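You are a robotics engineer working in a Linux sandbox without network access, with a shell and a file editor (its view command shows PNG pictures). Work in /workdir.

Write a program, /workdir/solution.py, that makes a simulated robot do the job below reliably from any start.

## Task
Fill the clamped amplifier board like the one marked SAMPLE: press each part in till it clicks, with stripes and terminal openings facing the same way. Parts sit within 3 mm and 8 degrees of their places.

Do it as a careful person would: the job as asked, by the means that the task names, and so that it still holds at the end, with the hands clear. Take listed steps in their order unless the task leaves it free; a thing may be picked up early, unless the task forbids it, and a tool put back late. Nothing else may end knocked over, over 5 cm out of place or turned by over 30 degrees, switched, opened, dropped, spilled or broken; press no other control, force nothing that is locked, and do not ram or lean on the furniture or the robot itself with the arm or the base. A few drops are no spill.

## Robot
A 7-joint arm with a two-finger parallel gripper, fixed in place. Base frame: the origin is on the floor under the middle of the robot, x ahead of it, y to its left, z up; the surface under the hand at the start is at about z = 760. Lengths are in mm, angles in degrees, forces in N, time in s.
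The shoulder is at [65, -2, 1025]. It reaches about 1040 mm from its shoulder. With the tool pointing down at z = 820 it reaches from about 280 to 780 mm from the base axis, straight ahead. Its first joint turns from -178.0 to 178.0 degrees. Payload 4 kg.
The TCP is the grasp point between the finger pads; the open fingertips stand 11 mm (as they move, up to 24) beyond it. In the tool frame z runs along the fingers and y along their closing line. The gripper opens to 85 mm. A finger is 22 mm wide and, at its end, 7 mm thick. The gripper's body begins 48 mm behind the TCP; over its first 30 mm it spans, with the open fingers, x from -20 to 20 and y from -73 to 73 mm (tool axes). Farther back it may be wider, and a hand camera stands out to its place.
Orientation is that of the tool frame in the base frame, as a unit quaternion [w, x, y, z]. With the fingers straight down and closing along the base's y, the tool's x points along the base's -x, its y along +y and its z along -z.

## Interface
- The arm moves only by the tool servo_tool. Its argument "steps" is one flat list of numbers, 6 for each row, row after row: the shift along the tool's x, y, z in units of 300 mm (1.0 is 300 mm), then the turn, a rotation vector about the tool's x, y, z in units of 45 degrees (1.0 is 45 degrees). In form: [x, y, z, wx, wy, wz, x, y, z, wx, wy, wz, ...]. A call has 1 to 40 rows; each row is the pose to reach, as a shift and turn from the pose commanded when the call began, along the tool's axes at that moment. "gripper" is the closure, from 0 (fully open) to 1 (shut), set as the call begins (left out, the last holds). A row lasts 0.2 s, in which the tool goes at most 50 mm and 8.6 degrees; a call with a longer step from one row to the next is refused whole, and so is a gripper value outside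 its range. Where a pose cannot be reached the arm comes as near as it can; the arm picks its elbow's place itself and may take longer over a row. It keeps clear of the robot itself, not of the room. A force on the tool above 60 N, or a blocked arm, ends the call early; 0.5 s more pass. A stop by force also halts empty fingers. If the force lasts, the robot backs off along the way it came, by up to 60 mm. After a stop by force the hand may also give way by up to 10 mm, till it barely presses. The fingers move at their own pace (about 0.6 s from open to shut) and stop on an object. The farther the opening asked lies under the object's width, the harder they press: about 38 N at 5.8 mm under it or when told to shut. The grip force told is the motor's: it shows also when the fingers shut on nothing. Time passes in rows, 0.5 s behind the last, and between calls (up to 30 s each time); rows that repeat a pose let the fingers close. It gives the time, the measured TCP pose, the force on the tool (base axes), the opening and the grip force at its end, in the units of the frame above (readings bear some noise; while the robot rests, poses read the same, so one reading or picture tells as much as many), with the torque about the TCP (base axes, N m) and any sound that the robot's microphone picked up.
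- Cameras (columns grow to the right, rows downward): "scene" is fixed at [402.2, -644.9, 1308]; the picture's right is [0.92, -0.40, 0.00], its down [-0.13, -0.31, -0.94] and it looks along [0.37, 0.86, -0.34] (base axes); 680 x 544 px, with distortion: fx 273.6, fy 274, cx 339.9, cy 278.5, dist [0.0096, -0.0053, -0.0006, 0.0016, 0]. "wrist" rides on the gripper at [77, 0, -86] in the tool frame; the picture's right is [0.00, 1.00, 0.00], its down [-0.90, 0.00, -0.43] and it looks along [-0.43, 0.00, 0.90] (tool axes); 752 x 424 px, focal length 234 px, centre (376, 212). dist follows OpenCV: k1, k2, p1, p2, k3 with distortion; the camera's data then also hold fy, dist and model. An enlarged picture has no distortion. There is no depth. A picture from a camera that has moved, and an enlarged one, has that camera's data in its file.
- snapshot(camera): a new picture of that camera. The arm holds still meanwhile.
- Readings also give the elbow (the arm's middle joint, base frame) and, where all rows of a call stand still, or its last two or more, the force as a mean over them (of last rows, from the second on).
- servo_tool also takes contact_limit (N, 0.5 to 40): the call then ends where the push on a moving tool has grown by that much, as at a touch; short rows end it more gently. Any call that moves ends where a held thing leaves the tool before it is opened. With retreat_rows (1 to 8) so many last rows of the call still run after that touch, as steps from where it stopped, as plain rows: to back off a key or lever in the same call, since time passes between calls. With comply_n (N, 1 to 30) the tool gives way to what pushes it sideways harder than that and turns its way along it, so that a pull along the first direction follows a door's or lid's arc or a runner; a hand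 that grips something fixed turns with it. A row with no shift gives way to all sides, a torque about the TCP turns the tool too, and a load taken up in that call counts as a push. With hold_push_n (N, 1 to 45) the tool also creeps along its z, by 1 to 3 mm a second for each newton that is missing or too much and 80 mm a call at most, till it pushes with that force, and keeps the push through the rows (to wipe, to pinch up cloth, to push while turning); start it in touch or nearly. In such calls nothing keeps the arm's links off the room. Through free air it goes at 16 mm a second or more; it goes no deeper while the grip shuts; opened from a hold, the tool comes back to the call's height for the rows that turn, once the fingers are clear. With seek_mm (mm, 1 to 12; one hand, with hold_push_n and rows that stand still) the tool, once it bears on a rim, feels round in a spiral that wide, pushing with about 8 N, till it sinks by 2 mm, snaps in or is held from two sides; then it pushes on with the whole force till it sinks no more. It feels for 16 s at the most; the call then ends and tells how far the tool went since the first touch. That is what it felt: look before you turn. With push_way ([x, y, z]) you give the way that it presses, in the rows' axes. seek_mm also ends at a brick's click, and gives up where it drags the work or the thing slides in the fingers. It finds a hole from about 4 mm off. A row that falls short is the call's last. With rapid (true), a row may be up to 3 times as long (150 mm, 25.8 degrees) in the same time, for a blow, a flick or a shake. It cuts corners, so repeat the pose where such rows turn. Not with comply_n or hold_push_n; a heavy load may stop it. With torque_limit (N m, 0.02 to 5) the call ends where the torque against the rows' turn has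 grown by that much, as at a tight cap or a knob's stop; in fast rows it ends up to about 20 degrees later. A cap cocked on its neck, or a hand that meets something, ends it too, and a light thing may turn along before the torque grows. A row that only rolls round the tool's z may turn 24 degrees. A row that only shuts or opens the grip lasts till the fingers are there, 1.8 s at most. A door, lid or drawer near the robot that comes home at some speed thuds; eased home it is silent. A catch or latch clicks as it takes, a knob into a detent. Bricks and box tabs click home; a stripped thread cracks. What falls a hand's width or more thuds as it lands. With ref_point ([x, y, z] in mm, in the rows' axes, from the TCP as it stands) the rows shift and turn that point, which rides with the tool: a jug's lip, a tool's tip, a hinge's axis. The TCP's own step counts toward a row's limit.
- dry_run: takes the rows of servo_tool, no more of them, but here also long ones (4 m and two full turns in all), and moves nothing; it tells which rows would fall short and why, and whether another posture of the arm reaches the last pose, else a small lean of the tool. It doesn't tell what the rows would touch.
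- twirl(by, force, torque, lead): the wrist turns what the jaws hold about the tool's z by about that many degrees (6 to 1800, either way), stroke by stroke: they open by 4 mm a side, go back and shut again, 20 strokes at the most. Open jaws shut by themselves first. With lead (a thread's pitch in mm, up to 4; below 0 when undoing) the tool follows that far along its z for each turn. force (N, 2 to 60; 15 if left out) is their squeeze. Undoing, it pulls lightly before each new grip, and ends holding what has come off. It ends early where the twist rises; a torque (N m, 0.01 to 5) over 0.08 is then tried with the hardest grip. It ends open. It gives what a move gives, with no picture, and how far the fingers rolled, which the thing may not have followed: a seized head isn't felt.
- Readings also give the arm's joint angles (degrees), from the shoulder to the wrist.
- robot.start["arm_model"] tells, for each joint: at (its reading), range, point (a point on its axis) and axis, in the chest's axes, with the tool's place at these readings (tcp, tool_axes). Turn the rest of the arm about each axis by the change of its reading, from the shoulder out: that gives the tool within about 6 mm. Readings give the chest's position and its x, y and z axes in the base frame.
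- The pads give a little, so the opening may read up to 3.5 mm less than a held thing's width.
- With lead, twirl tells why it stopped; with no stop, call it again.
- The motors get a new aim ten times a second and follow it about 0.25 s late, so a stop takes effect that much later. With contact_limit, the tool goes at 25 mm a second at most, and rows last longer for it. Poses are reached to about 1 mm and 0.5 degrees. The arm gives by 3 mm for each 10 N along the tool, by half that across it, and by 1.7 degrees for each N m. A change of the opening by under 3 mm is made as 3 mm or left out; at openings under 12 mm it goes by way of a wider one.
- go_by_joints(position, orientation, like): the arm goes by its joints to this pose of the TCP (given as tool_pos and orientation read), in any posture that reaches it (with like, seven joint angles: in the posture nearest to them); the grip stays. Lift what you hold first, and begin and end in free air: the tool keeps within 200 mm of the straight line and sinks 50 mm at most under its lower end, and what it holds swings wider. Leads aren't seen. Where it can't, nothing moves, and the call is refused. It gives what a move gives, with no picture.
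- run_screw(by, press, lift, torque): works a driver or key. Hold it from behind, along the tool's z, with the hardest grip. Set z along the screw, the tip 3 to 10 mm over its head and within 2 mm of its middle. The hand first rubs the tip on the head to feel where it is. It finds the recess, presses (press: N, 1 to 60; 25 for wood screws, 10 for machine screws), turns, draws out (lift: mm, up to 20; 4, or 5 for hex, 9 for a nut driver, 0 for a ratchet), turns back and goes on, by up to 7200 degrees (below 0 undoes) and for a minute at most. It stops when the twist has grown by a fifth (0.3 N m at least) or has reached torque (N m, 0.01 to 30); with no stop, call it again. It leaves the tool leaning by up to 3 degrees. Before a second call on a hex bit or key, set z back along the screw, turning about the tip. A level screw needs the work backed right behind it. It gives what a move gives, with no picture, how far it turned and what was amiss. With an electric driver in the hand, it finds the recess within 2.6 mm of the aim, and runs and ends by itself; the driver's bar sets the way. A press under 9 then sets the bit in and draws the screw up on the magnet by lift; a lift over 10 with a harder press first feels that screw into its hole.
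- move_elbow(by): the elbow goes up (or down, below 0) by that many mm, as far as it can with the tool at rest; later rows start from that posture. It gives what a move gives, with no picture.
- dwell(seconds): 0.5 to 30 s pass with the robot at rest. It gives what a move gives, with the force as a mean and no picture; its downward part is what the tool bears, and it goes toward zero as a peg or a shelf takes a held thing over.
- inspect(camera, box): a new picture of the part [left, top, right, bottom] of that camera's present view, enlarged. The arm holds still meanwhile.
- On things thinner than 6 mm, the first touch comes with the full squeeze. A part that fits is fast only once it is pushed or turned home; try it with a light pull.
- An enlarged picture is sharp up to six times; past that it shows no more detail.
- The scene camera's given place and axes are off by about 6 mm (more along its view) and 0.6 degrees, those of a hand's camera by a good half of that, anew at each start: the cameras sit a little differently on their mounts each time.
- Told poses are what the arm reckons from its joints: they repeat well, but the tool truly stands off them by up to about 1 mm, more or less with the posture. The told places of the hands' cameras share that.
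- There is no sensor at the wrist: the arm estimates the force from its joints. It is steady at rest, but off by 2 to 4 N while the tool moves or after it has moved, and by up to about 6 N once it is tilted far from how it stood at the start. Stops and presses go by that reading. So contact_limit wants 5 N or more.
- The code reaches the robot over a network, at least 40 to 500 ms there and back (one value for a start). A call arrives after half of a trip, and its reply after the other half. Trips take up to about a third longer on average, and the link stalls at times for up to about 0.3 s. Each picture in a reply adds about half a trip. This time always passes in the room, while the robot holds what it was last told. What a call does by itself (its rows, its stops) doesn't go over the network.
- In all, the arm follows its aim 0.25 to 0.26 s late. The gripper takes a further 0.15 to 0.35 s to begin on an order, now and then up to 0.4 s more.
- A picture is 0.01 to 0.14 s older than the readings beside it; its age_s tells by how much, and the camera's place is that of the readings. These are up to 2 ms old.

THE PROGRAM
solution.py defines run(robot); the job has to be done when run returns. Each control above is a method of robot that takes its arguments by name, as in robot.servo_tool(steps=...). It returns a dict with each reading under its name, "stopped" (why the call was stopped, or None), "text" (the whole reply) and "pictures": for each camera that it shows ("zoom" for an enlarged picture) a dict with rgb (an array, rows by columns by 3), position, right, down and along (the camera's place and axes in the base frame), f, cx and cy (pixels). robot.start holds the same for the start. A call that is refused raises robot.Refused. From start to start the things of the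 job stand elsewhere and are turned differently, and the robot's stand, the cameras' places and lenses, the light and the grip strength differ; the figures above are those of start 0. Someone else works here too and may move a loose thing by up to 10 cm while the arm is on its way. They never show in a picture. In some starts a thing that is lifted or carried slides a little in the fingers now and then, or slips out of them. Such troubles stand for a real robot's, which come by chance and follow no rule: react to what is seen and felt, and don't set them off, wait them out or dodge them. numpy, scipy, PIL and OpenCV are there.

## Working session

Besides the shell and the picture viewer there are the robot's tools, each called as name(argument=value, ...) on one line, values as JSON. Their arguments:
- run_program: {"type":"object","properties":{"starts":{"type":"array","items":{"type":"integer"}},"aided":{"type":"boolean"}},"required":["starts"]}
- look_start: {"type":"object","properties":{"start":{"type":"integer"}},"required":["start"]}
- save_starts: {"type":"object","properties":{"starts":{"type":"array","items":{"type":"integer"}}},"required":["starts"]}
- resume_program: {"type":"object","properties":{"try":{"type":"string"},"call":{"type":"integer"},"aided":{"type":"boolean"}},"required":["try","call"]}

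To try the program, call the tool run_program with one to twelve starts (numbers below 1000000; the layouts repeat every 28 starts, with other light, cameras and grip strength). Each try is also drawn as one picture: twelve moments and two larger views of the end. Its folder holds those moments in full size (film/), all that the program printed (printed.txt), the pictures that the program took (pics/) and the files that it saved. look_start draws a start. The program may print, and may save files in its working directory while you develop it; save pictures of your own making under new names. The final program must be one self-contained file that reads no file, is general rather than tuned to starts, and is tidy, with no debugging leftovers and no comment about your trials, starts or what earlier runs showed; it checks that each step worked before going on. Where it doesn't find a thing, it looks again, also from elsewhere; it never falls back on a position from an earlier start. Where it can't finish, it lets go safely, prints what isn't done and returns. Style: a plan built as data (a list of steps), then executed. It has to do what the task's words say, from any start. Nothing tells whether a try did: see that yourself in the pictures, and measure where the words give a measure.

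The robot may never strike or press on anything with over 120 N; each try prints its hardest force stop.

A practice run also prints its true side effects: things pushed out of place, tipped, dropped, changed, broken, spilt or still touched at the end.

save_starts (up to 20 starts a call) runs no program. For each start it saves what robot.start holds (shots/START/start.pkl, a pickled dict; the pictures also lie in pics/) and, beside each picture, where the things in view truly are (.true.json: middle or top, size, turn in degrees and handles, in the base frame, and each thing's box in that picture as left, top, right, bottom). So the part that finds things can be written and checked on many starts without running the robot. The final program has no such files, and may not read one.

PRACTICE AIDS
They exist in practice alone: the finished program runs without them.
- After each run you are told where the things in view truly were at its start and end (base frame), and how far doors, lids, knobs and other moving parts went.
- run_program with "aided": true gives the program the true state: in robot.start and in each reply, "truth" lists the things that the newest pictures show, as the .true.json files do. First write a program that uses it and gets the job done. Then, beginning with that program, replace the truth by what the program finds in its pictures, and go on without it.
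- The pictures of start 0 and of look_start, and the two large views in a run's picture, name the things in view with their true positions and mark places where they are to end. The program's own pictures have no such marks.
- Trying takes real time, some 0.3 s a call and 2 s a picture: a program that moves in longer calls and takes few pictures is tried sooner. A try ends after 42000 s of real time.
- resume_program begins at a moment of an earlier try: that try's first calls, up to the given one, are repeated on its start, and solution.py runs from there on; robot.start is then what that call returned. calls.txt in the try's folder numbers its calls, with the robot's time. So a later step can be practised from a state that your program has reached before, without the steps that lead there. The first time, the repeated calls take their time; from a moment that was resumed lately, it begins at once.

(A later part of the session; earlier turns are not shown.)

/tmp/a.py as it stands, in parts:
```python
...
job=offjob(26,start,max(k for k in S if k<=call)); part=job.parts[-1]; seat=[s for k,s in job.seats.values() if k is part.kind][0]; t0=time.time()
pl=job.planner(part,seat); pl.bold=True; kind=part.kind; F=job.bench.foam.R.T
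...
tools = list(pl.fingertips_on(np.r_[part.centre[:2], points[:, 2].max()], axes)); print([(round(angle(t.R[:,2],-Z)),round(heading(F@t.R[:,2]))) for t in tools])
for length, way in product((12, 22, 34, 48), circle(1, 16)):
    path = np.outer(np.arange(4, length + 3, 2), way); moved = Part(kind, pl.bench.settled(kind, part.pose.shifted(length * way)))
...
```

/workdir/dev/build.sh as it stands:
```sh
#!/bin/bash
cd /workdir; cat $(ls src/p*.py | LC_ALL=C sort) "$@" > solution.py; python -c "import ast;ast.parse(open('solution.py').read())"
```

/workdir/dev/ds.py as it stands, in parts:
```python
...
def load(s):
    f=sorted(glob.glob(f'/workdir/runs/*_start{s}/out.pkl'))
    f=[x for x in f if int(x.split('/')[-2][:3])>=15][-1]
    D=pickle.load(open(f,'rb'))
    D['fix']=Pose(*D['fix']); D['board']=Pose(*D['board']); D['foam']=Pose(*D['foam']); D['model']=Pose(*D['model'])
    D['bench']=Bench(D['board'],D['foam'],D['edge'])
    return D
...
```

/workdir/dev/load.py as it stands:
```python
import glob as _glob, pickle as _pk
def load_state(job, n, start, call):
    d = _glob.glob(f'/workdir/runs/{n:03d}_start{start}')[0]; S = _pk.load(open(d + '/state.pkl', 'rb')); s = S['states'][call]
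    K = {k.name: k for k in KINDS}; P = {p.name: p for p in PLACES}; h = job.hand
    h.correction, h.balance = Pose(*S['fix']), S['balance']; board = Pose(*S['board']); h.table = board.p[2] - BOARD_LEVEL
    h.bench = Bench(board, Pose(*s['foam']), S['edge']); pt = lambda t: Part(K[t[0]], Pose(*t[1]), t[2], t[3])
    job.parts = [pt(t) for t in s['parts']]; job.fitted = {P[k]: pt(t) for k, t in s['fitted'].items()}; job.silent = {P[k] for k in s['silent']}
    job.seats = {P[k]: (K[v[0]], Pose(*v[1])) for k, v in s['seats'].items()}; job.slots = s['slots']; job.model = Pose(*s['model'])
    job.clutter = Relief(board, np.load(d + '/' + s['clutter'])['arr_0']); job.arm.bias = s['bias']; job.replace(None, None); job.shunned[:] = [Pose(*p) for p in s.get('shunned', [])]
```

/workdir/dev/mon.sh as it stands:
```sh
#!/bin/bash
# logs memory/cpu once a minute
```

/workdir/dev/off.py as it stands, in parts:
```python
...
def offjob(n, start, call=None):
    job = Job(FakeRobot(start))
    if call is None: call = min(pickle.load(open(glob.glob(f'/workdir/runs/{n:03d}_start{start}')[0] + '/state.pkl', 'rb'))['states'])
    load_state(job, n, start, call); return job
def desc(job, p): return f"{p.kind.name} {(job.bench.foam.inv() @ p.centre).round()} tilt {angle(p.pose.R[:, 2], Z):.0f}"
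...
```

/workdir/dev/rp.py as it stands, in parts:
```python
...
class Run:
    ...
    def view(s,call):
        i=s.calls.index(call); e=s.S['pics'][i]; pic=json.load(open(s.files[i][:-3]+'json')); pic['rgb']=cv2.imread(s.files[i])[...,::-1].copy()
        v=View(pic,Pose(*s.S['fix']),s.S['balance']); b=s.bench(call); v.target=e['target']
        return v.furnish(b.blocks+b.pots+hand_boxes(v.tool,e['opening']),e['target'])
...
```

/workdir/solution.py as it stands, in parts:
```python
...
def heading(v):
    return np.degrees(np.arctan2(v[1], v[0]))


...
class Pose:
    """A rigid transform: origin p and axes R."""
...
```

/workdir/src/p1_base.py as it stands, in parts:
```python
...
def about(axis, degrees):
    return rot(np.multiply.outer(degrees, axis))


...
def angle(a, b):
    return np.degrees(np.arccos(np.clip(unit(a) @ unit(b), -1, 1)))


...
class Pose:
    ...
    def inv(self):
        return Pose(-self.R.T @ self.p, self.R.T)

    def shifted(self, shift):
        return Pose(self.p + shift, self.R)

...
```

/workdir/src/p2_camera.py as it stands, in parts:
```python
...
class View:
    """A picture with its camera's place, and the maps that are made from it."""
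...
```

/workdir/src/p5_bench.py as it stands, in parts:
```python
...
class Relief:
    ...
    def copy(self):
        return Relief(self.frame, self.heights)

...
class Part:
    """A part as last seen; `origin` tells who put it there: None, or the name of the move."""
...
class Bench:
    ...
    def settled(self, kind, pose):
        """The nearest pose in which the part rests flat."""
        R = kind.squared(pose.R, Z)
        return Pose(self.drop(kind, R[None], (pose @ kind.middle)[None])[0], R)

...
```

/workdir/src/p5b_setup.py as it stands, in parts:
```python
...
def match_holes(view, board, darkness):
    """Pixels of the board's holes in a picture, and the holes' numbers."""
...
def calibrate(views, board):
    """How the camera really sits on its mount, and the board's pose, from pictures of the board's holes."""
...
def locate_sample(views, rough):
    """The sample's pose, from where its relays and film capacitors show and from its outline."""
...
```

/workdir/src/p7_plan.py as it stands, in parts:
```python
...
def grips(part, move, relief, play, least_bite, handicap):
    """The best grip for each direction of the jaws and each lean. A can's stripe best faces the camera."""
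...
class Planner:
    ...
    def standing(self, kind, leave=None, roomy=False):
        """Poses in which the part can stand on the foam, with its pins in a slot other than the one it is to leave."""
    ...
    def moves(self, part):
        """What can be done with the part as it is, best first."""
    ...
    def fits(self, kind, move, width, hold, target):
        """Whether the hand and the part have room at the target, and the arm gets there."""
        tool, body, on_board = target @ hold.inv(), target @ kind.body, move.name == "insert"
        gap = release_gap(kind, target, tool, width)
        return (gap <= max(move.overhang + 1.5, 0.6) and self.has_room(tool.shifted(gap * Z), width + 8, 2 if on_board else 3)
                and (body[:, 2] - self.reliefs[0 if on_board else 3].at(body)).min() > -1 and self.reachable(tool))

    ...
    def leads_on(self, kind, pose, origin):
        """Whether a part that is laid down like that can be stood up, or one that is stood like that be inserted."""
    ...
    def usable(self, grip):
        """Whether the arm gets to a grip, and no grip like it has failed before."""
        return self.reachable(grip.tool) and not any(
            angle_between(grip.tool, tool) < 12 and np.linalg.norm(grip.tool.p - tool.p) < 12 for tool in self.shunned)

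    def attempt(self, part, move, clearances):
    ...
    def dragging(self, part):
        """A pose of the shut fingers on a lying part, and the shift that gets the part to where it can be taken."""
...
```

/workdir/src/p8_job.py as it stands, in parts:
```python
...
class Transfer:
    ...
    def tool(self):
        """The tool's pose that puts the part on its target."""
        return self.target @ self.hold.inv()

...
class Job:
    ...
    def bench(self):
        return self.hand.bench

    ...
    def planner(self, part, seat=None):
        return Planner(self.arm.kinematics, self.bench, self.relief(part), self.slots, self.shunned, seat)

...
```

```bash
cd /workdir && cat >> /tmp/a.py <<'E'
for length,h in ((22,-90),(48,-67)):
    way=job.bench.foam.R@about(Z,h)@X; moved = Part(kind, pl.bench.settled(kind, part.pose.shifted(length * way))); m=pl.moves(moved)[-1]
    G=[g for play,berth in CLEARANCES[1:] for g in grips(moved,m,pl.reliefs[berth],play,1.2,0) if pl.usable(g)]
    print(sorted({(round(angle(g.tool.R[:,2],-Z)),round(g.width),round(g.merit,1)) for g in G}))
    T=list(m.targets(pl)); g=max(G,key=lambda g:g.merit); hold=g.tool.inv()@moved.pose
    print(len(T),sum(pl.leads_on(kind,t,'lay') for t in T[:22]),sum(pl.fits(kind,m,g.width,hold,t) for t in T), len(pl.standing(kind)), bool(pl.attempt(moved,m,CLEARANCES[1:3])),bool(pl.attempt(moved,m,CLEARANCES)))
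E
sed -i 's/^for length, way in product((12, 22, 34, 48), circle(1, 16)):/for length, way in []:/' /tmp/a.py; timeout 570 python /tmp/a.py
```

```text
[(35, 85), (50, 65), (50, 85)]
140.1271343454188 66.99290362840533
[(15, 20, np.float64(0.0)), (15, 20, np.float64(0.1)), (30, 18, np.float64(0.4)), (30, 20, np.float64(-0.0)), (30, 22, np.float64(-0.2)), (30, 22, np.float64(0.0)), (45, 18, np.float64(0.3)), (45, 20, np.float64(-0.2)), (45, 22, np.float64(-0.2)), (45, 22, np.float64(-0.1))]Traceback (most recent call last):
  File "/tmp/a.py", line 21, in <module>
    print(len(T),sum(pl.leads_on(kind,t,'lay') for t in T[:22]),sum(pl.fits(kind,m,g.width,hold,t) for t in T), len(pl.standing(kind)), bool(pl.attempt(moved,m,CLEARANCES[1:3])),bool(pl.attempt(moved,m,CLEARANCES)))
                 ~~~^^^^^^^^^^^^^^^^^^^^^^^^^^^^^^^^^^^^^^^^^^^
TypeError: unsupported operand type(s) for +: 'int' and 'NoneType'
```

```bash
cd /workdir && sed -i "s/sum(pl.leads_on(kind,t,'lay') for/sum(bool(pl.leads_on(kind,t,'lay')) for/" /tmp/a.py && cat >> /tmp/a.py <<'E'
t=T[0]; p=Part(kind,t,origin='lay'); m=pl.moves(p)[0]; G=grips(p,m,pl.reliefs[6],4,1.2,0); print(len(G),sum(map(pl.usable,G)),[round(g.merit,2) for g in G]); print([( (F@(mid-job.bench.foam.p)).round()[:2],l) for mid,l in job.slots]); print([desc(job,q) for q in job.parts])
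st=pl.standing(kind); print([bool(pl.leads_on(kind,s,'stand')) for s in st])
q=Part(kind,st[0],origin='stand'); m=pl.moves(q)[0]; G=grips(q,m,pl.reliefs[6],4,1.2,0); print([(round(g.width),[bool(pl.fits(kind,m,g.width,g.tool.inv()@q.pose,s)) for s in m.targets(pl)]) for g in G][:3], [ (k.name) for k in job.fitted])
E
timeout 570 python /tmp/a.py | tail -7 | cut -c1-600
```

```text
[(15, 18, np.float64(0.3)), (15, 18, np.float64(0.6)), (15, 20, np.float64(-0.1)), (15, 20, np.float64(0.0)), (15, 20, np.float64(0.2)), (15, 22, np.float64(-0.1)), (15, 22, np.float64(0.0)), (15, 22, np.float64(0.1)), (15, 24, np.float64(-0.0)), (30, 18, np.float64(0.1)), (30, 18, np.float64(0.4)), (30, 20, np.float64(-0.2)), (30, 22, np.float64(-0.1)), (30, 22, np.float64(-0.0)), (30, 24, np.float64(-0.4)), (30, 24, np.float64(-0.2)), (45, 18, np.float64(0.0)), (45, 18, np.float64(0.3)), (45, 20, np.float64(-0.4)), (45, 22, np.float64(-0.2)), (45, 22, np.float64(-0.1))]
88 0 74 14 False False
5 5 [np.float64(0.09), np.float64(0.12), np.float64(0.15), np.float64(0.19), np.float64(0.22)]
[(array([-47., -66.]), np.float64(15.25)), (array([  1., -66.]), np.float64(13.25)), (array([  1., -24.]), np.float64(8.0)), (array([ 48., -24.]), np.float64(15.75)), (array([ 95., -24.]), np.float64(14.25)), (array([-47., -24.]), np.float64(8.25)), (array([-47.,  17.]), np.float64(13.25)), (array([ 1., 17.]), np.float64(14.5)), (array([49., 17.]), np.float64(8.25)), (array([95., 17.]), np.float64(11.5)), (array([-44.,  61.]), np.float64(11.5)), (array([ 6., 61.]), np.float64(13.25)), (array([76., 61.]), np.float64(27.75)), (array([-93., -67.]), np.float64(15.25)), (array([-94., -25.]), np.flo
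['blue fuse [ -21. -125.  -12.] tilt 90', 'red fuse [-259. -123.  -12.] tilt 90', 'green capacitor [-141.   16.   -7.] tilt 94', 'terminal block [-145.  -61.   -5.] tilt 89', 'heat sink [195.  52.  -3.] tilt 90', 'film capacitor [ 88. 165.  -9.] tilt 90']
[False, False, False, False, False, False, False, False, False, False, False, False, False, False]
[(18, [False, False]), (18, [False, False]), (18, [False, False])] ['VOL', 'K1', 'L1', 'K2', 'C1', 'C5', 'L2', 'C3', 'C2', 'C6', 'C7', 'BASS', 'J1']
```

```bash
cd /workdir && sed -n '/^RED_FUSE/,/^KINDS/p' src/p3_shapes.py; cat > /tmp/a.py <<'E'
exec(open('/workdir/dev/off.py').read())
start,call=7,791
S=pickle.load(open(f'/workdir/runs/026_start{start}/state.pkl','rb'))['states']
job=offjob(26,start,max(k for k in S if k<=call)); part=job.parts[-1]; kind=part.kind
for name in ('C7','C8'):
    seat=[s for p,(k,s) in job.seats.items() if p.name==name][0]; pl=job.planner(part,seat)
    st=pl.standing(kind); q=Part(kind,st[0],origin='stand'); m=pl.moves(q)[0]; G=grips(q,m,pl.reliefs[6],4,1.8,0); print(name,[(round(g.width),[bool(pl.fits(kind,m,g.width,g.tool.inv()@q.pose,s)) for s in m.targets(pl)]) for g in G])
pl.bold=True; tool,shift,moved=pl.dragging(part); print(job.bench.foam.R.T@shift,angle(tool.R[:,2],-Z))
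E
timeout 570 python /tmp/a.py
```

```text
RED_FUSE = Kind("red fuse", "block", (19, 5, 12), "red", 9.2, 5.2)
BLUE_FUSE = Kind("blue fuse", "block", (19, 5, 12), "blue", 9.2, 5.2)
FILM = Kind("film capacitor", "block", (18, 10, 15), "yellow", 11)
RELAY = Kind("relay", "block", (20, 16, 16), "orange", 12)
TERMINAL = Kind("terminal block", "terminal", (20, 12, 15), "grey", 10)
GREEN_CAN = Kind("green capacitor", "can", (13, 13, 20), "green", 5.2)
PURPLE_CAN = Kind("purple capacitor", "can", (13, 13, 20), "purple", 5.2)
BIG_CAN = Kind("large capacitor", "can", (25, 25, 35.2), "dark", 10)
CHOKE = Kind("choke", "choke", (18, 18, 18.2), "orange", 8)
HEAT_SINK = Kind("heat sink", "fins", (40, 22, 29), "metal", 24)
KNOB = Kind("knob", "knob", (16, 16, 16), "grey")
KINDS = [RED_FUSE, BLUE_FUSE, FILM, RELAY, GREEN_CAN, PURPLE_CAN, CHOKE, BIG_CAN, HEAT_SINK, TERMINAL, KNOB]
C7 [(18, [False, False]), (18, [False, False]), (10, [False, False]), (10, [False, False])]
C8 [(18, [False, False]), (18, [False, False]), (10, [True, True]), (10, [True, True])]
[ -4.6 -11.1  -0. ] 34.999999999999986
```

```bash
cd /workdir && cat > /tmp/a.py <<'E'
exec(open('/workdir/dev/rp.py').read())
np.set_printoptions(suppress=True, linewidth=200, precision=2)
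def raw(r,i):
    pic=json.load(open(r.files[i][:-3]+'json')); pic['rgb']=cv2.imread(r.files[i])[...,::-1].copy(); return View(pic,Pose(),r.S['balance'])
for n,starts in ((26,(1,10,20,27)),):
  for start in starts:
    r=Run(n,start); idx=[i for i,p in enumerate(r.S['pics']) if p['foam'] is None][-6:]
    V=[raw(r,i) for i in idx]; rough=Pose(r.S['pics'][idx[0]]['target'],r.board.R)
    c,b=calibrate(V,rough); print(start,[[len(match_holes(v,rough,d)[1]) for d in (.5,.6,.7)] for v in V],c.p-r.S['fix'][0],b.p-r.board.p)
r=Run(26,1); P=r.S['pics']; i=[i for i,p in enumerate(P) if p['foam'] is not None][2]
model=Pose(*r.S['states'][min(r.S['states'])]['model'])
a,b=P[i]['target'],P[i+1]['target']; R=about(Z,heading(b-a)-heading([100,-5])); rough=Pose(a-R@[-55,10,10],R)
print((model.inv()@locate_sample([r.view(P[k]['call']) for k in range(i,i+4)],rough)).p)
E
timeout 500 python /tmp/a.py; dev/build.sh; python -m pyflakes solution.py 2>&1 | head; dev/build.sh dev/trace.py; sed -i 's/done$/done >> \/tmp\/mon.txt/' dev/mon.sh; pgrep -f mon.sh || (nohup dev/mon.sh >/dev/null 2>&1 &) ; sleep 1; echo ok
```

```text
1 [[16, 19, 25], [12, 19, 30], [20, 29, 31], [21, 25, 29], [8, 15, 25], [20, 24, 27]] [ 0.15 -0.02  0.06] [ 0.03  0.02 -0.08]
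10 [[20, 24, 28], [26, 29, 30], [22, 26, 30], [16, 21, 25], [18, 22, 25]] [ 0.04 -0.02 -0.09] [ 0.03 -0.02  0.1 ]
20 [[17, 25, 31], [25, 29, 29], [20, 28, 33], [22, 27, 31], [14, 21, 25], [20, 25, 29]] [ 0.18 -0.01 -0.04] [-0.04 -0.01  0.06]
27 [[29, 30, 25], [31, 34, 32], [30, 31, 29], [33, 33, 28], [26, 30, 29], [30, 32, 23]] [ 0.07 -0.06 -0.06] [0.   0.   0.01]
[-0.14 -0.05  0.  ]
python3.13: No module named pyflakes
ok
```

run_program(starts=[1,7,27,2,4,5], aided=true)

```text
start 1: the program ran to its end; ended at 4249 s after 1532 calls; force stops 0; side effects: capacitor was pushed out of place; capacitor was pushed out of place; picture: runs/028_start1/film.png
truly, at the start (base frame, mm): red plug fuse middle [809.0, 164.0, 763.0], turned 31.0 degrees; blue plug fuse middle [481.0, 322.0, 768.0], turned 66.0 degrees; yellow film capacitor middle [735.0, 105.0, 765.0], turned -86.0 degrees; yellow film capacitor middle [772.0, 126.0, 765.0], turned -147.0 degrees; grey terminal block middle [573.0, 138.0, 766.0], turned -4.0 degrees; grey terminal block middle [716.0, 46.0, 766.0], turned -71.0 degrees; orange relay middle [594.0, 164.0, 768.0], turned 54.0 degrees; orange relay middle [656.0, 73.0, 768.0], turned 139.0 degrees; copper choke middle [782.0, 287.0, 769.0], turned 42.0 degrees; copper choke middle [623.0, 115.0, 769.0], turned 38.0 degrees; slim green capacitor middle [587.0, 345.0, 766.0], turned 55.0 degrees; slim green capacitor middle [516.0, 204.0, 766.0], turned 163.0 degrees; slim purple capacitor middle [558.0, 312.0, 766.0], turned -21.0 degrees; slim purple capacitor middle [570.0, 184.0, 766.0], turned 117.0 degrees; heat sink middle [835.0, 103.0, 771.0], turned -16.0 degrees; large black capacitor middle [625.0, 393.0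, 775.0], turned -21.0 degrees
truly, at the end (base frame, mm): yellow film capacitor middle [551.0, 375.0, 788.0], turned -45.0 degrees; yellow film capacitor middle [533.0, 393.0, 788.0], turned -45.0 degrees; grey terminal block middle [473.0, 393.0, 788.0], turned -45.0 degrees; grey terminal block middle [397.0, 469.0, 788.0], turned -45.0 degrees; orange relay middle [447.0, 418.0, 788.0], turned 135.0 degrees; orange relay middle [422.0, 444.0, 788.0], turned -46.0 degrees; copper choke middle [578.0, 408.0, 789.0], turned -43.0 degrees; copper choke middle [556.0, 430.0, 789.0], turned -48.0 degrees; slim green capacitor middle [464.0, 462.0, 790.0], turned -45.0 degrees; heat sink middle [675.0, 225.0, 784.0], turned -47.0 degrees; large black capacitor middle [488.0, 498.0, 798.0], turned -45.0 degrees; large black capacitor middle [459.0, 526.0, 798.0], turned -45.0 degrees; ribbed silver knob middle [497.0, 369.0, 802.0], turned 150.0 degrees; ribbed silver knob middle [631.0, 214.0, 780.0], turned -111.0 degrees; red iron switch middle [898.0, 234.0, 787.0], turned to -11.0 degrees (shut -11.0, open 11.0); clear glass fuse middle [809.0, 286.0, 763.0], turned -35.0 degrees
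truly, parts that move: red iron switch turns from -11 (shut) to 11 (open) degrees: -11 at the start, -11 to -11 on the way, -11 at the end
fit HS1: there is no room to take the heat sink
fit HS1: there is no room to take the heat sink
fit BASS: the knob does not sit still in the fingers
fit BASS: there is no room to take the knob
fit C4: the green capacitor does not find its holes
fit C4: the green capacitor does not find its holes
fit F1: the red fuse is not between the fingers
fit C6: the purple capacitor has something in the fingers' way
fit C6: the purple capacitor has something in the fingers' way
fit HS1: there is no room to take the heat sink
fit HS1: the pins of the heat sink do not find the slot
END fitted 15 real s 5617 {'serv': 4114, 'snap': 2, 'insp': 483, 'move': 43, 'go_b': 2} troubles 14 MB 653 cpu 619

start 7: the program ran to its end; ended at 2923 s after 1156 calls; force stops 0; side effects: none; picture: runs/028_start7/film.png
truly, at the start (base frame, mm): red plug fuse middle [366.0, 369.0, 763.0], turned -155.0 degrees; blue plug fuse middle [533.0, 199.0, 763.0], turned -160.0 degrees; yellow film capacitor middle [589.0, 434.0, 765.0], turned 48.0 degrees; yellow film capacitor middle [812.0, 329.0, 765.0], turned 95.0 degrees; grey terminal block middle [491.0, 336.0, 769.0], turned -46.0 degrees; grey terminal block middle [658.0, 119.0, 766.0], turned 20.0 degrees; orange relay middle [631.0, 85.0, 768.0], turned -106.0 degrees; orange relay middle [496.0, 238.0, 768.0], turned 5.0 degrees; copper choke middle [597.0, 132.0, 769.0], turned -23.0 degrees; copper choke middle [557.0, 153.0, 769.0], turned 128.0 degrees; slim green capacitor middle [545.0, 387.0, 768.0], turned -45.0 degrees; slim green capacitor middle [787.0, 231.0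, 766.0], turned 85.0 degrees; slim purple capacitor middle [747.0, 65.0, 766.0], turned -157.0 degrees; slim purple capacitor middle [452.0, 259.0, 766.0], turned -110.0 degrees; heat sink middle [811.0, 176.0, 771.0], turned -23.0 degrees; large black capacitor middle [692.0, 382.0, 772.0], turned 31.0 degrees
truly, at the end (base frame, mm): red plug fuse middle [390.0, 536.0, 786.0], turned -45.0 degrees; blue plug fuse middle [410.0, 516.0, 786.0], turned -45.0 degrees; yellow film capacitor middle [498.0, 429.0, 788.0], turned -45.0 degrees; yellow film capacitor middle [516.0, 410.0, 788.0], turned 135.0 degrees; grey terminal block middle [438.0, 428.0, 788.0], turned -44.0 degrees; grey terminal block middle [361.0, 504.0, 788.0], turned -45.0 degrees; orange relay middle [412.0, 453.0, 788.0], turned -45.0 degrees; orange relay middle [387.0, 479.0, 788.0], turned 135.0 degrees; copper choke middle [543.0, 443.0, 789.0], turned 134.0 degrees; copper choke middle [520.0, 465.0, 789.0], turned -45.0 degrees; slim green capacitor middle [480.0, 446.0, 790.0], turned -46.0 degrees; slim green capacitor middle [429.0, 497.0, 790.0], turned -45.0 degrees; slim purple capacitor middle [446.0, 480.0, 790.0], turned -45.0 degrees; slim purple capacitor middle [463.0, 463.0, 790.0], turned -45.0 degrees; heat sink middle [487.0, 499.0, 795.0], turned -45.0 degrees; large black capacitor middle [452.0, 533.0, 798.0], turned -44.0 degrees
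fit HS1: the heat sink has slipped in the fingers
fit C7: there is no room to take the film capacitor
fit C8: there is no room to take the film capacitor
fit C8: the arm was stopped on its way: it fell short
fit C8: the arm was stopped on its way: stopped in row 18: the held thing left the tool; the commanded pose is now the measured one
all parts have clicked in
END fitted 19 real s 4057 {'serv': 2972, 'snap': 1, 'insp': 239, 'move': 41} troubles 6 MB 684 cpu 345

start 27: the program ran to its end; ended at 2587 s after 1059 calls; force stops 0; side effects: none; picture: runs/028_start27/film.png
truly, at the start (base frame, mm): red plug fuse middle [790.0, 212.0, 763.0], turned 94.0 degrees; blue plug fuse middle [538.0, 167.0, 763.0], turned -31.0 degrees; yellow film capacitor middle [586.0, 186.0, 769.0], turned -50.0 degrees; yellow film capacitor middle [706.0, 281.0, 779.0], turned 140.0 degrees; grey terminal block middle [438.0, 265.0, 766.0], turned -52.0 degrees; grey terminal block middle [540.0, 369.0, 766.0], turned -149.0 degrees; orange relay middle [470.0, 328.0, 773.0], turned 141.0 degrees; orange relay middle [566.0, 398.0, 768.0], turned 81.0 degrees; copper choke middle [633.0, 100.0, 769.0], turned -33.0 degrees; copper choke middle [693.0, 54.0, 769.0], turned 155.0 degrees; slim green capacitor middle [781.0, 267.0, 766.0], turned -5.0 degrees; slim green capacitor middle [731.0, 189.0, 766.0], turned -74.0 degrees; slim purple capacitor middle [405.0, 339.0, 766.0], turned -159.0 degrees; slim purple capacitor middle [705.0, 148.0, 766.0], turned 71.0 degrees; heat sink middle [777.0, 137.0, 771.0], turned -135.0 degrees; large black capacitor middle [584.0, 284.0, 788.0], turned 31.0 degrees
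truly, at the end (base frame, mm): red plug fuse middle [390.0, 536.0, 786.0], turned -45.0 degrees; blue plug fuse middle [410.0, 516.0, 786.0], turned -45.0 degrees; yellow film capacitor middle [498.0, 429.0, 788.0], turned -45.0 degrees; yellow film capacitor middle [516.0, 410.0, 788.0], turned 135.0 degrees; grey terminal block middle [361.0, 504.0, 788.0], turned -46.0 degrees; grey terminal block middle [438.0, 428.0, 788.0], turned -45.0 degrees; orange relay middle [387.0, 479.0, 788.0], turned -45.0 degrees; orange relay middle [412.0, 453.0, 788.0], turned -45.0 degrees; copper choke middle [520.0, 465.0, 789.0], turned 134.0 degrees; copper choke middle [543.0, 443.0, 789.0], turned 134.0 degrees; slim green capacitor middle [429.0, 497.0, 790.0], turned -45.0 degrees; slim purple capacitor middle [446.0, 480.0, 790.0], turned -45.0 degrees; slim purple capacitor middle [463.0, 463.0, 790.0], turned -45.0 degrees; heat sink middle [777.0, 137.0, 771.0], turned -135.0 degrees; large black capacitor middle [453.0, 533.0, 798.0], turned -47.0 degrees; large black capacitor middle [424.0, 561.0, 798.0], turned -46.0 degrees
fit HS1: there is no slot for the heat sink
fit HS1: there is no slot for the heat sink
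fit C8: the film capacitor is stuck in the foam
fit HS1: there is no slot for the heat sink
fit HS1: there is no slot for the heat sink
fit HS1: there is no slot for the heat sink
fit HS1: there is no slot for the heat sink
fit HS1: there is no slot for the heat sink
fit HS1: there is no slot for the heat sink
not done, still empty: HS1
END fitted 18 real s 3495 {'serv': 2946, 'snap': 2, 'insp': 229, 'move': 38} troubles 9 MB 556 cpu 266

start 2: the program ran to its end; ended at 3282 s after 1147 calls; force stops 0; side effects: none; picture: runs/028_start2/film.png
truly, at the start (base frame, mm): red plug fuse middle [653.0, 149.0, 763.0], turned 25.0 degrees; blue plug fuse middle [439.0, 408.0, 763.0], turned 168.0 degrees; yellow film capacitor middle [461.0, 436.0, 765.0], turned 153.0 degrees; yellow film capacitor middle [522.0, 174.0, 765.0], turned 26.0 degrees; grey terminal block middle [349.0, 370.0, 771.0], turned 97.0 degrees; grey terminal block middle [576.0, 100.0, 766.0], turned -12.0 degrees; orange relay middle [577.0, 399.0, 768.0], turned 14.0 degrees; orange relay middle [579.0, 158.0, 768.0], turned 4.0 degrees; copper choke middle [639.0, 239.0, 773.0], turned -45.0 degrees; copper choke middle [332.0, 298.0, 769.0], turned -86.0 degrees; slim green capacitor middle [541.0, 124.0, 766.0], turned 60.0 degrees; slim green capacitor middle [696.0, 190.0, 766.0], turned 123.0 degrees; slim purple capacitor middle [394.0, 290.0, 766.0], turned -116.0 degrees; slim purple capacitor middle [496.0, 480.0, 766.0], turned 16.0 degrees; heat sink middle [693.0, 272.0, 771.0], turned 120.0 degrees; large black capacitor middle [486.0, 189.0, 772.0], turned 51.0 degrees
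truly, at the end (base frame, mm): red plug fuse middle [284.0, 571.0, 786.0], turned -45.0 degrees; blue plug fuse middle [304.0, 552.0, 786.0], turned 135.0 degrees; yellow film capacitor middle [410.0, 446.0, 788.0], turned -45.0 degrees; yellow film capacitor middle [392.0, 464.0, 788.0], turned 135.0 degrees; grey terminal block middle [331.0, 463.0, 788.0], turned -45.0 degrees; grey terminal block middle [255.0, 540.0, 788.0], turned -45.0 degrees; orange relay middle [306.0, 489.0, 788.0], turned -45.0 degrees; orange relay middle [281.0, 514.0, 788.0], turned -45.0 degrees; copper choke middle [437.0, 478.0, 789.0], turned 134.0 degrees; copper choke middle [414.0, 501.0, 789.0], turned -44.0 degrees; slim green capacitor middle [374.0, 482.0, 790.0], turned -44.0 degrees; slim green capacitor middle [323.0, 533.0, 790.0], turned -45.0 degrees; slim purple capacitor middle [357.0, 499.0, 790.0], turned -45.0 degrees; slim purple capacitor middle [340.0, 516.0, 790.0], turned -44.0 degrees; heat sink middle [381.0, 534.0, 795.0], turned -45.0 degrees; large black capacitor middle [346.0, 569.0, 798.0], turned -45.0 degrees
fit VOL: the knob is no longer where it was
fit F2: the arm was stopped on its way: stopped in row 7: the held thing left the tool; the commanded pose is now the measured one
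all parts have clicked in
END fitted 19 real s 4411 {'serv': 3073, 'snap': 1, 'insp': 332, 'move': 124, 'go_b': 10} troubles 2 MB 683 cpu 314

start 4: the program ran to its end; ended at 3601 s after 1574 calls; force stops 0; side effects: none; picture: runs/028_start4/film.png
truly, at the start (base frame, mm): red plug fuse middle [632.0, 123.0, 763.0], turned 46.0 degrees; blue plug fuse middle [501.0, 148.0, 763.0], turned 123.0 degrees; yellow film capacitor middle [535.0, 116.0, 765.0], turned -161.0 degrees; yellow film capacitor middle [424.0, 209.0, 765.0], turned -74.0 degrees; grey terminal block middle [439.0, 251.0, 766.0], turned -106.0 degrees; grey terminal block middle [681.0, 95.0, 766.0], turned -98.0 degrees; orange relay middle [465.0, 171.0, 768.0], turned 156.0 degrees; orange relay middle [440.0, 339.0, 768.0], turned -73.0 degrees; copper choke middle [653.0, 322.0, 769.0], turned 154.0 degrees; copper choke middle [479.0, 266.0, 781.0], turned -131.0 degrees; slim green capacitor middle [378.0, 286.0, 766.0], turned 163.0 degrees; slim green capacitor middle [681.0, 179.0, 766.0], turned -158.0 degrees; slim purple capacitor middle [613.0, 71.0, 766.0], turned -36.0 degrees; slim purple capacitor middle [606.0, 376.0, 766.0], turned 13.0 degrees; heat sink middle [730.0, 237.0, 771.0], turned -39.0 degrees; large black capacitor middle [539.0, 383.0, 789.0], turned -45.0 degrees
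truly, at the end (base frame, mm): red plug fuse middle [319.0, 536.0, 786.0], turned -45.0 degrees; blue plug fuse middle [339.0, 516.0, 786.0], turned -45.0 degrees; yellow film capacitor middle [427.0, 429.0, 788.0], turned 135.0 degrees; yellow film capacitor middle [445.0, 410.0, 788.0], turned 135.0 degrees; grey terminal block middle [367.0, 428.0, 788.0], turned -44.0 degrees; grey terminal block middle [290.0, 504.0, 788.0], turned -45.0 degrees; orange relay middle [316.0, 479.0, 788.0], turned -45.0 degrees; orange relay middle [341.0, 453.0, 788.0], turned -45.0 degrees; copper choke middle [450.0, 465.0, 789.0], turned -44.0 degrees; copper choke middle [472.0, 443.0, 789.0], turned 132.0 degrees; slim green capacitor middle [358.0, 497.0, 790.0], turned -45.0 degrees; slim green capacitor middle [409.0, 446.0, 790.0], turned -45.0 degrees; slim purple capacitor middle [375.0, 480.0, 790.0], turned -44.0 degrees; slim purple capacitor middle [392.0, 463.0, 790.0], turned -46.0 degrees; heat sink middle [416.0, 499.0, 795.0], turned -45.0 degrees; large black capacitor middle [382.0, 533.0, 798.0], turned -45.0 degrees
fit C8: the pins of the film capacitor do not find the slot
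fit C8: the film capacitor has something in the fingers' way
fit C1: there is no room to take the large capacitor
fit K2: the arm was stopped on its way: stopped in row 24: the held thing left the tool; the commanded pose is now the measured one
fit BASS: there is no room to take the knob
fit BASS: there is no room to take the knob
fit F2: the arm was stopped on its way: stopped in row 23: the held thing left the tool; the commanded pose is now the measured one
fit F1: the arm was stopped on its way: stopped in row 4: the held thing left the tool; the commanded pose is now the measured one
fit C2: the large capacitor sits badly in the fingers
fit C8: the arm was stopped on its way: stopped in row 7: the held thing left the tool; the commanded pose is now the measured one
fit BASS: there is no room to take the knob
fit BASS: there is no room to take the knob or to drag it out
END fitted 18 real s 4844 {'serv': 3687, 'snap': 4, 'insp': 268, 'move': 96, 'go_b': 10} troubles 14 MB 632 cpu 426

start 5: the program ran to its end; ended at 3388 s after 1470 calls; force stops 0; side effects: fuse was pushed out of place; picture: runs/028_start5/film.png
truly, at the start (base frame, mm): red plug fuse middle [565.0, 157.0, 763.0], turned -66.0 degrees; blue plug fuse middle [609.0, 108.0, 763.0], turned 72.0 degrees; yellow film capacitor middle [750.0, 113.0, 765.0], turned -116.0 degrees; yellow film capacitor middle [675.0, 249.0, 779.0], turned -134.0 degrees; grey terminal block middle [858.0, 164.0, 766.0], turned -140.0 degrees; grey terminal block middle [632.0, 418.0, 766.0], turned -73.0 degrees; orange relay middle [545.0, 211.0, 768.0], turned -125.0 degrees; orange relay middle [468.0, 238.0, 768.0], turned -22.0 degrees; copper choke middle [666.0, 380.0, 769.0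], turned 38.0 degrees; copper choke middle [743.0, 38.0, 769.0], turned -108.0 degrees; slim green capacitor middle [505.0, 270.0, 766.0], turned 21.0 degrees; slim green capacitor middle [685.0, 130.0, 782.0], turned 45.0 degrees; slim purple capacitor middle [693.0, 57.0, 766.0], turned 145.0 degrees; slim purple capacitor middle [713.0, 340.0, 766.0], turned 26.0 degrees; heat sink middle [548.0, 314.0, 776.0], turned -139.0 degrees; large black capacitor middle [474.0, 314.0, 777.0], turned -174.0 degrees
truly, at the end (base frame, mm): red plug fuse middle [426.0, 501.0, 786.0], turned -45.0 degrees; blue plug fuse middle [445.0, 481.0, 786.0], turned -45.0 degrees; yellow film capacitor middle [533.0, 393.0, 788.0], turned -45.0 degrees; yellow film capacitor middle [552.0, 375.0, 788.0], turned 135.0 degrees; grey terminal block middle [397.0, 469.0, 788.0], turned -45.0 degrees; grey terminal block middle [473.0, 392.0, 788.0], turned -45.0 degrees; orange relay middle [422.0, 443.0, 788.0], turned -45.0 degrees; orange relay middle [448.0, 418.0, 788.0], turned -45.0 degrees; copper choke middle [578.0, 407.0, 789.0], turned 132.0 degrees; copper choke middle [556.0, 430.0, 789.0], turned -48.0 degrees; slim green capacitor middle [465.0, 462.0, 790.0], turned -45.0 degrees; slim green capacitor middle [515.0, 411.0, 790.0], turned -45.0 degrees; slim purple capacitor middle [482.0, 445.0, 790.0], turned -44.0 degrees; slim purple capacitor middle [499.0, 428.0, 790.0], turned -45.0 degrees; heat sink middle [523.0, 463.0, 795.0], turned -45.0 degrees; large black capacitor middle [460.0, 526.0, 798.0], turned -44.0 degrees
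fit K1: the relay does not sit still in the fingers
fit C5: the arm was stopped on its way: stopped in row 24: the held thing left the tool; the commanded pose is now the measured one
fit C5: the arm was stopped on its way: stopped in row 27: the held thing left the tool; the commanded pose is now the measured one
fit J2: the terminal block does not sit still in the fingers
fit C6: the arm was stopped on its way: stopped in row 15: the held thing left the tool; the commanded pose is now the measured one
fit C1: the large capacitor has slipped in the fingers
fit HS1: the heat sink does not sit still in the fingers
fit C4: the green capacitor sits badly in the fingers
fit C4: the green capacitor sits badly in the fingers
all parts have clicked in
END fitted 19 real s 4653 {'serv': 3577, 'snap': 1, 'insp': 311, 'move': 67} troubles 10 MB 611 cpu 411
```

```bash
cd /workdir; ls; ls dev; wc -l src/*; cat dev/log.sh dev/tr.sh dev/build.sh
```

```text
dev
pics
runs
shots
solution.py
src
start0
ba.py
build.sh
calib0.py
ds.py
dv.py
e1.py
e2.py
e3.py
ed.py
ex1.py
ex2.py
ex3.py
ex4.py
ex5.py
grip_meas.py
hands.py
ld.py
lib0.py
load.py
log.sh
mk.sh
mon.sh
mont.py
off.py
ph1.py
ph2.py
ph3.py
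ph4.py
ph5.py
ph_common.py
raw.py
res.py
resume.sh
rp.py
shots.py
stands.py
t1.py
t2.py
t3.py
t4.py
t5.py
t6.py
t7.py
t8.py
t9.py
tr.sh
trace.py
why.py
   293 src/p1_base.py
   192 src/p2_camera.py
   295 src/p3_shapes.py
    57 src/p3b_hand.py
   157 src/p4_fit.py
   216 src/p5_bench.py
   182 src/p5b_setup.py
   156 src/p6_eyes.py
   279 src/p7_plan.py
   504 src/p8_job.py
  2331 total
#!/bin/bash
# log.sh RUN from to : condensed log
awk -v a=$2 -v b=$3 '{c=substr($1,2)+0; if(c>=a&&c<=b)print}' /workdir/runs/$1*/log.txt | grep -v -e ' foam \[' -e ' took' -e STOP -e 'hover match [01]\.[5-9]' -e 'hover match 1' -e 'lower left -\?0\.[0-9]  ' | sed -e 's/ [0-9]*s\]/]/' -e 's/  */ /g' -e 's/\[ /[/g' -e 's/capacitor/cap/' -e 's/terminal block/term/' -e 's/the arm was stopped on its way: //' -e 's/ score / s/' -e 's/ match//' -e 's/ Fz.*//' -e 's/2: it sank.*/sank/' -e '/hover/s/ J .*//' -e 's/lower left/L/' -e 's/ open [0-9.]*//' -e 's/ERR/E/' -e 's/ yaw / y/' -e 's/ tilt / t/g' -e 's/in hand shift/ih/' -e 's/ moved / m/' -e 's/study //' -e 's/ merit / m/' -e 's/INSERTED/INS/' | cut -c1-125
#!/bin/bash
# tr.sh RUN [before] : log lines leading up to each trouble
/workdir/dev/log.sh $1 0 99999 | grep -B${2:-4} -e TROUBLE -e HEARD | sed -e 's/ J \[.*//' -e 's/; the commanded pose.*//' | cut -c1-110
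#!/bin/bash
cd /workdir; cat $(ls src/p*.py | LC_ALL=C sort) "$@" > solution.py; python -c "import ast;ast.parse(open('solution.py').read())"
```

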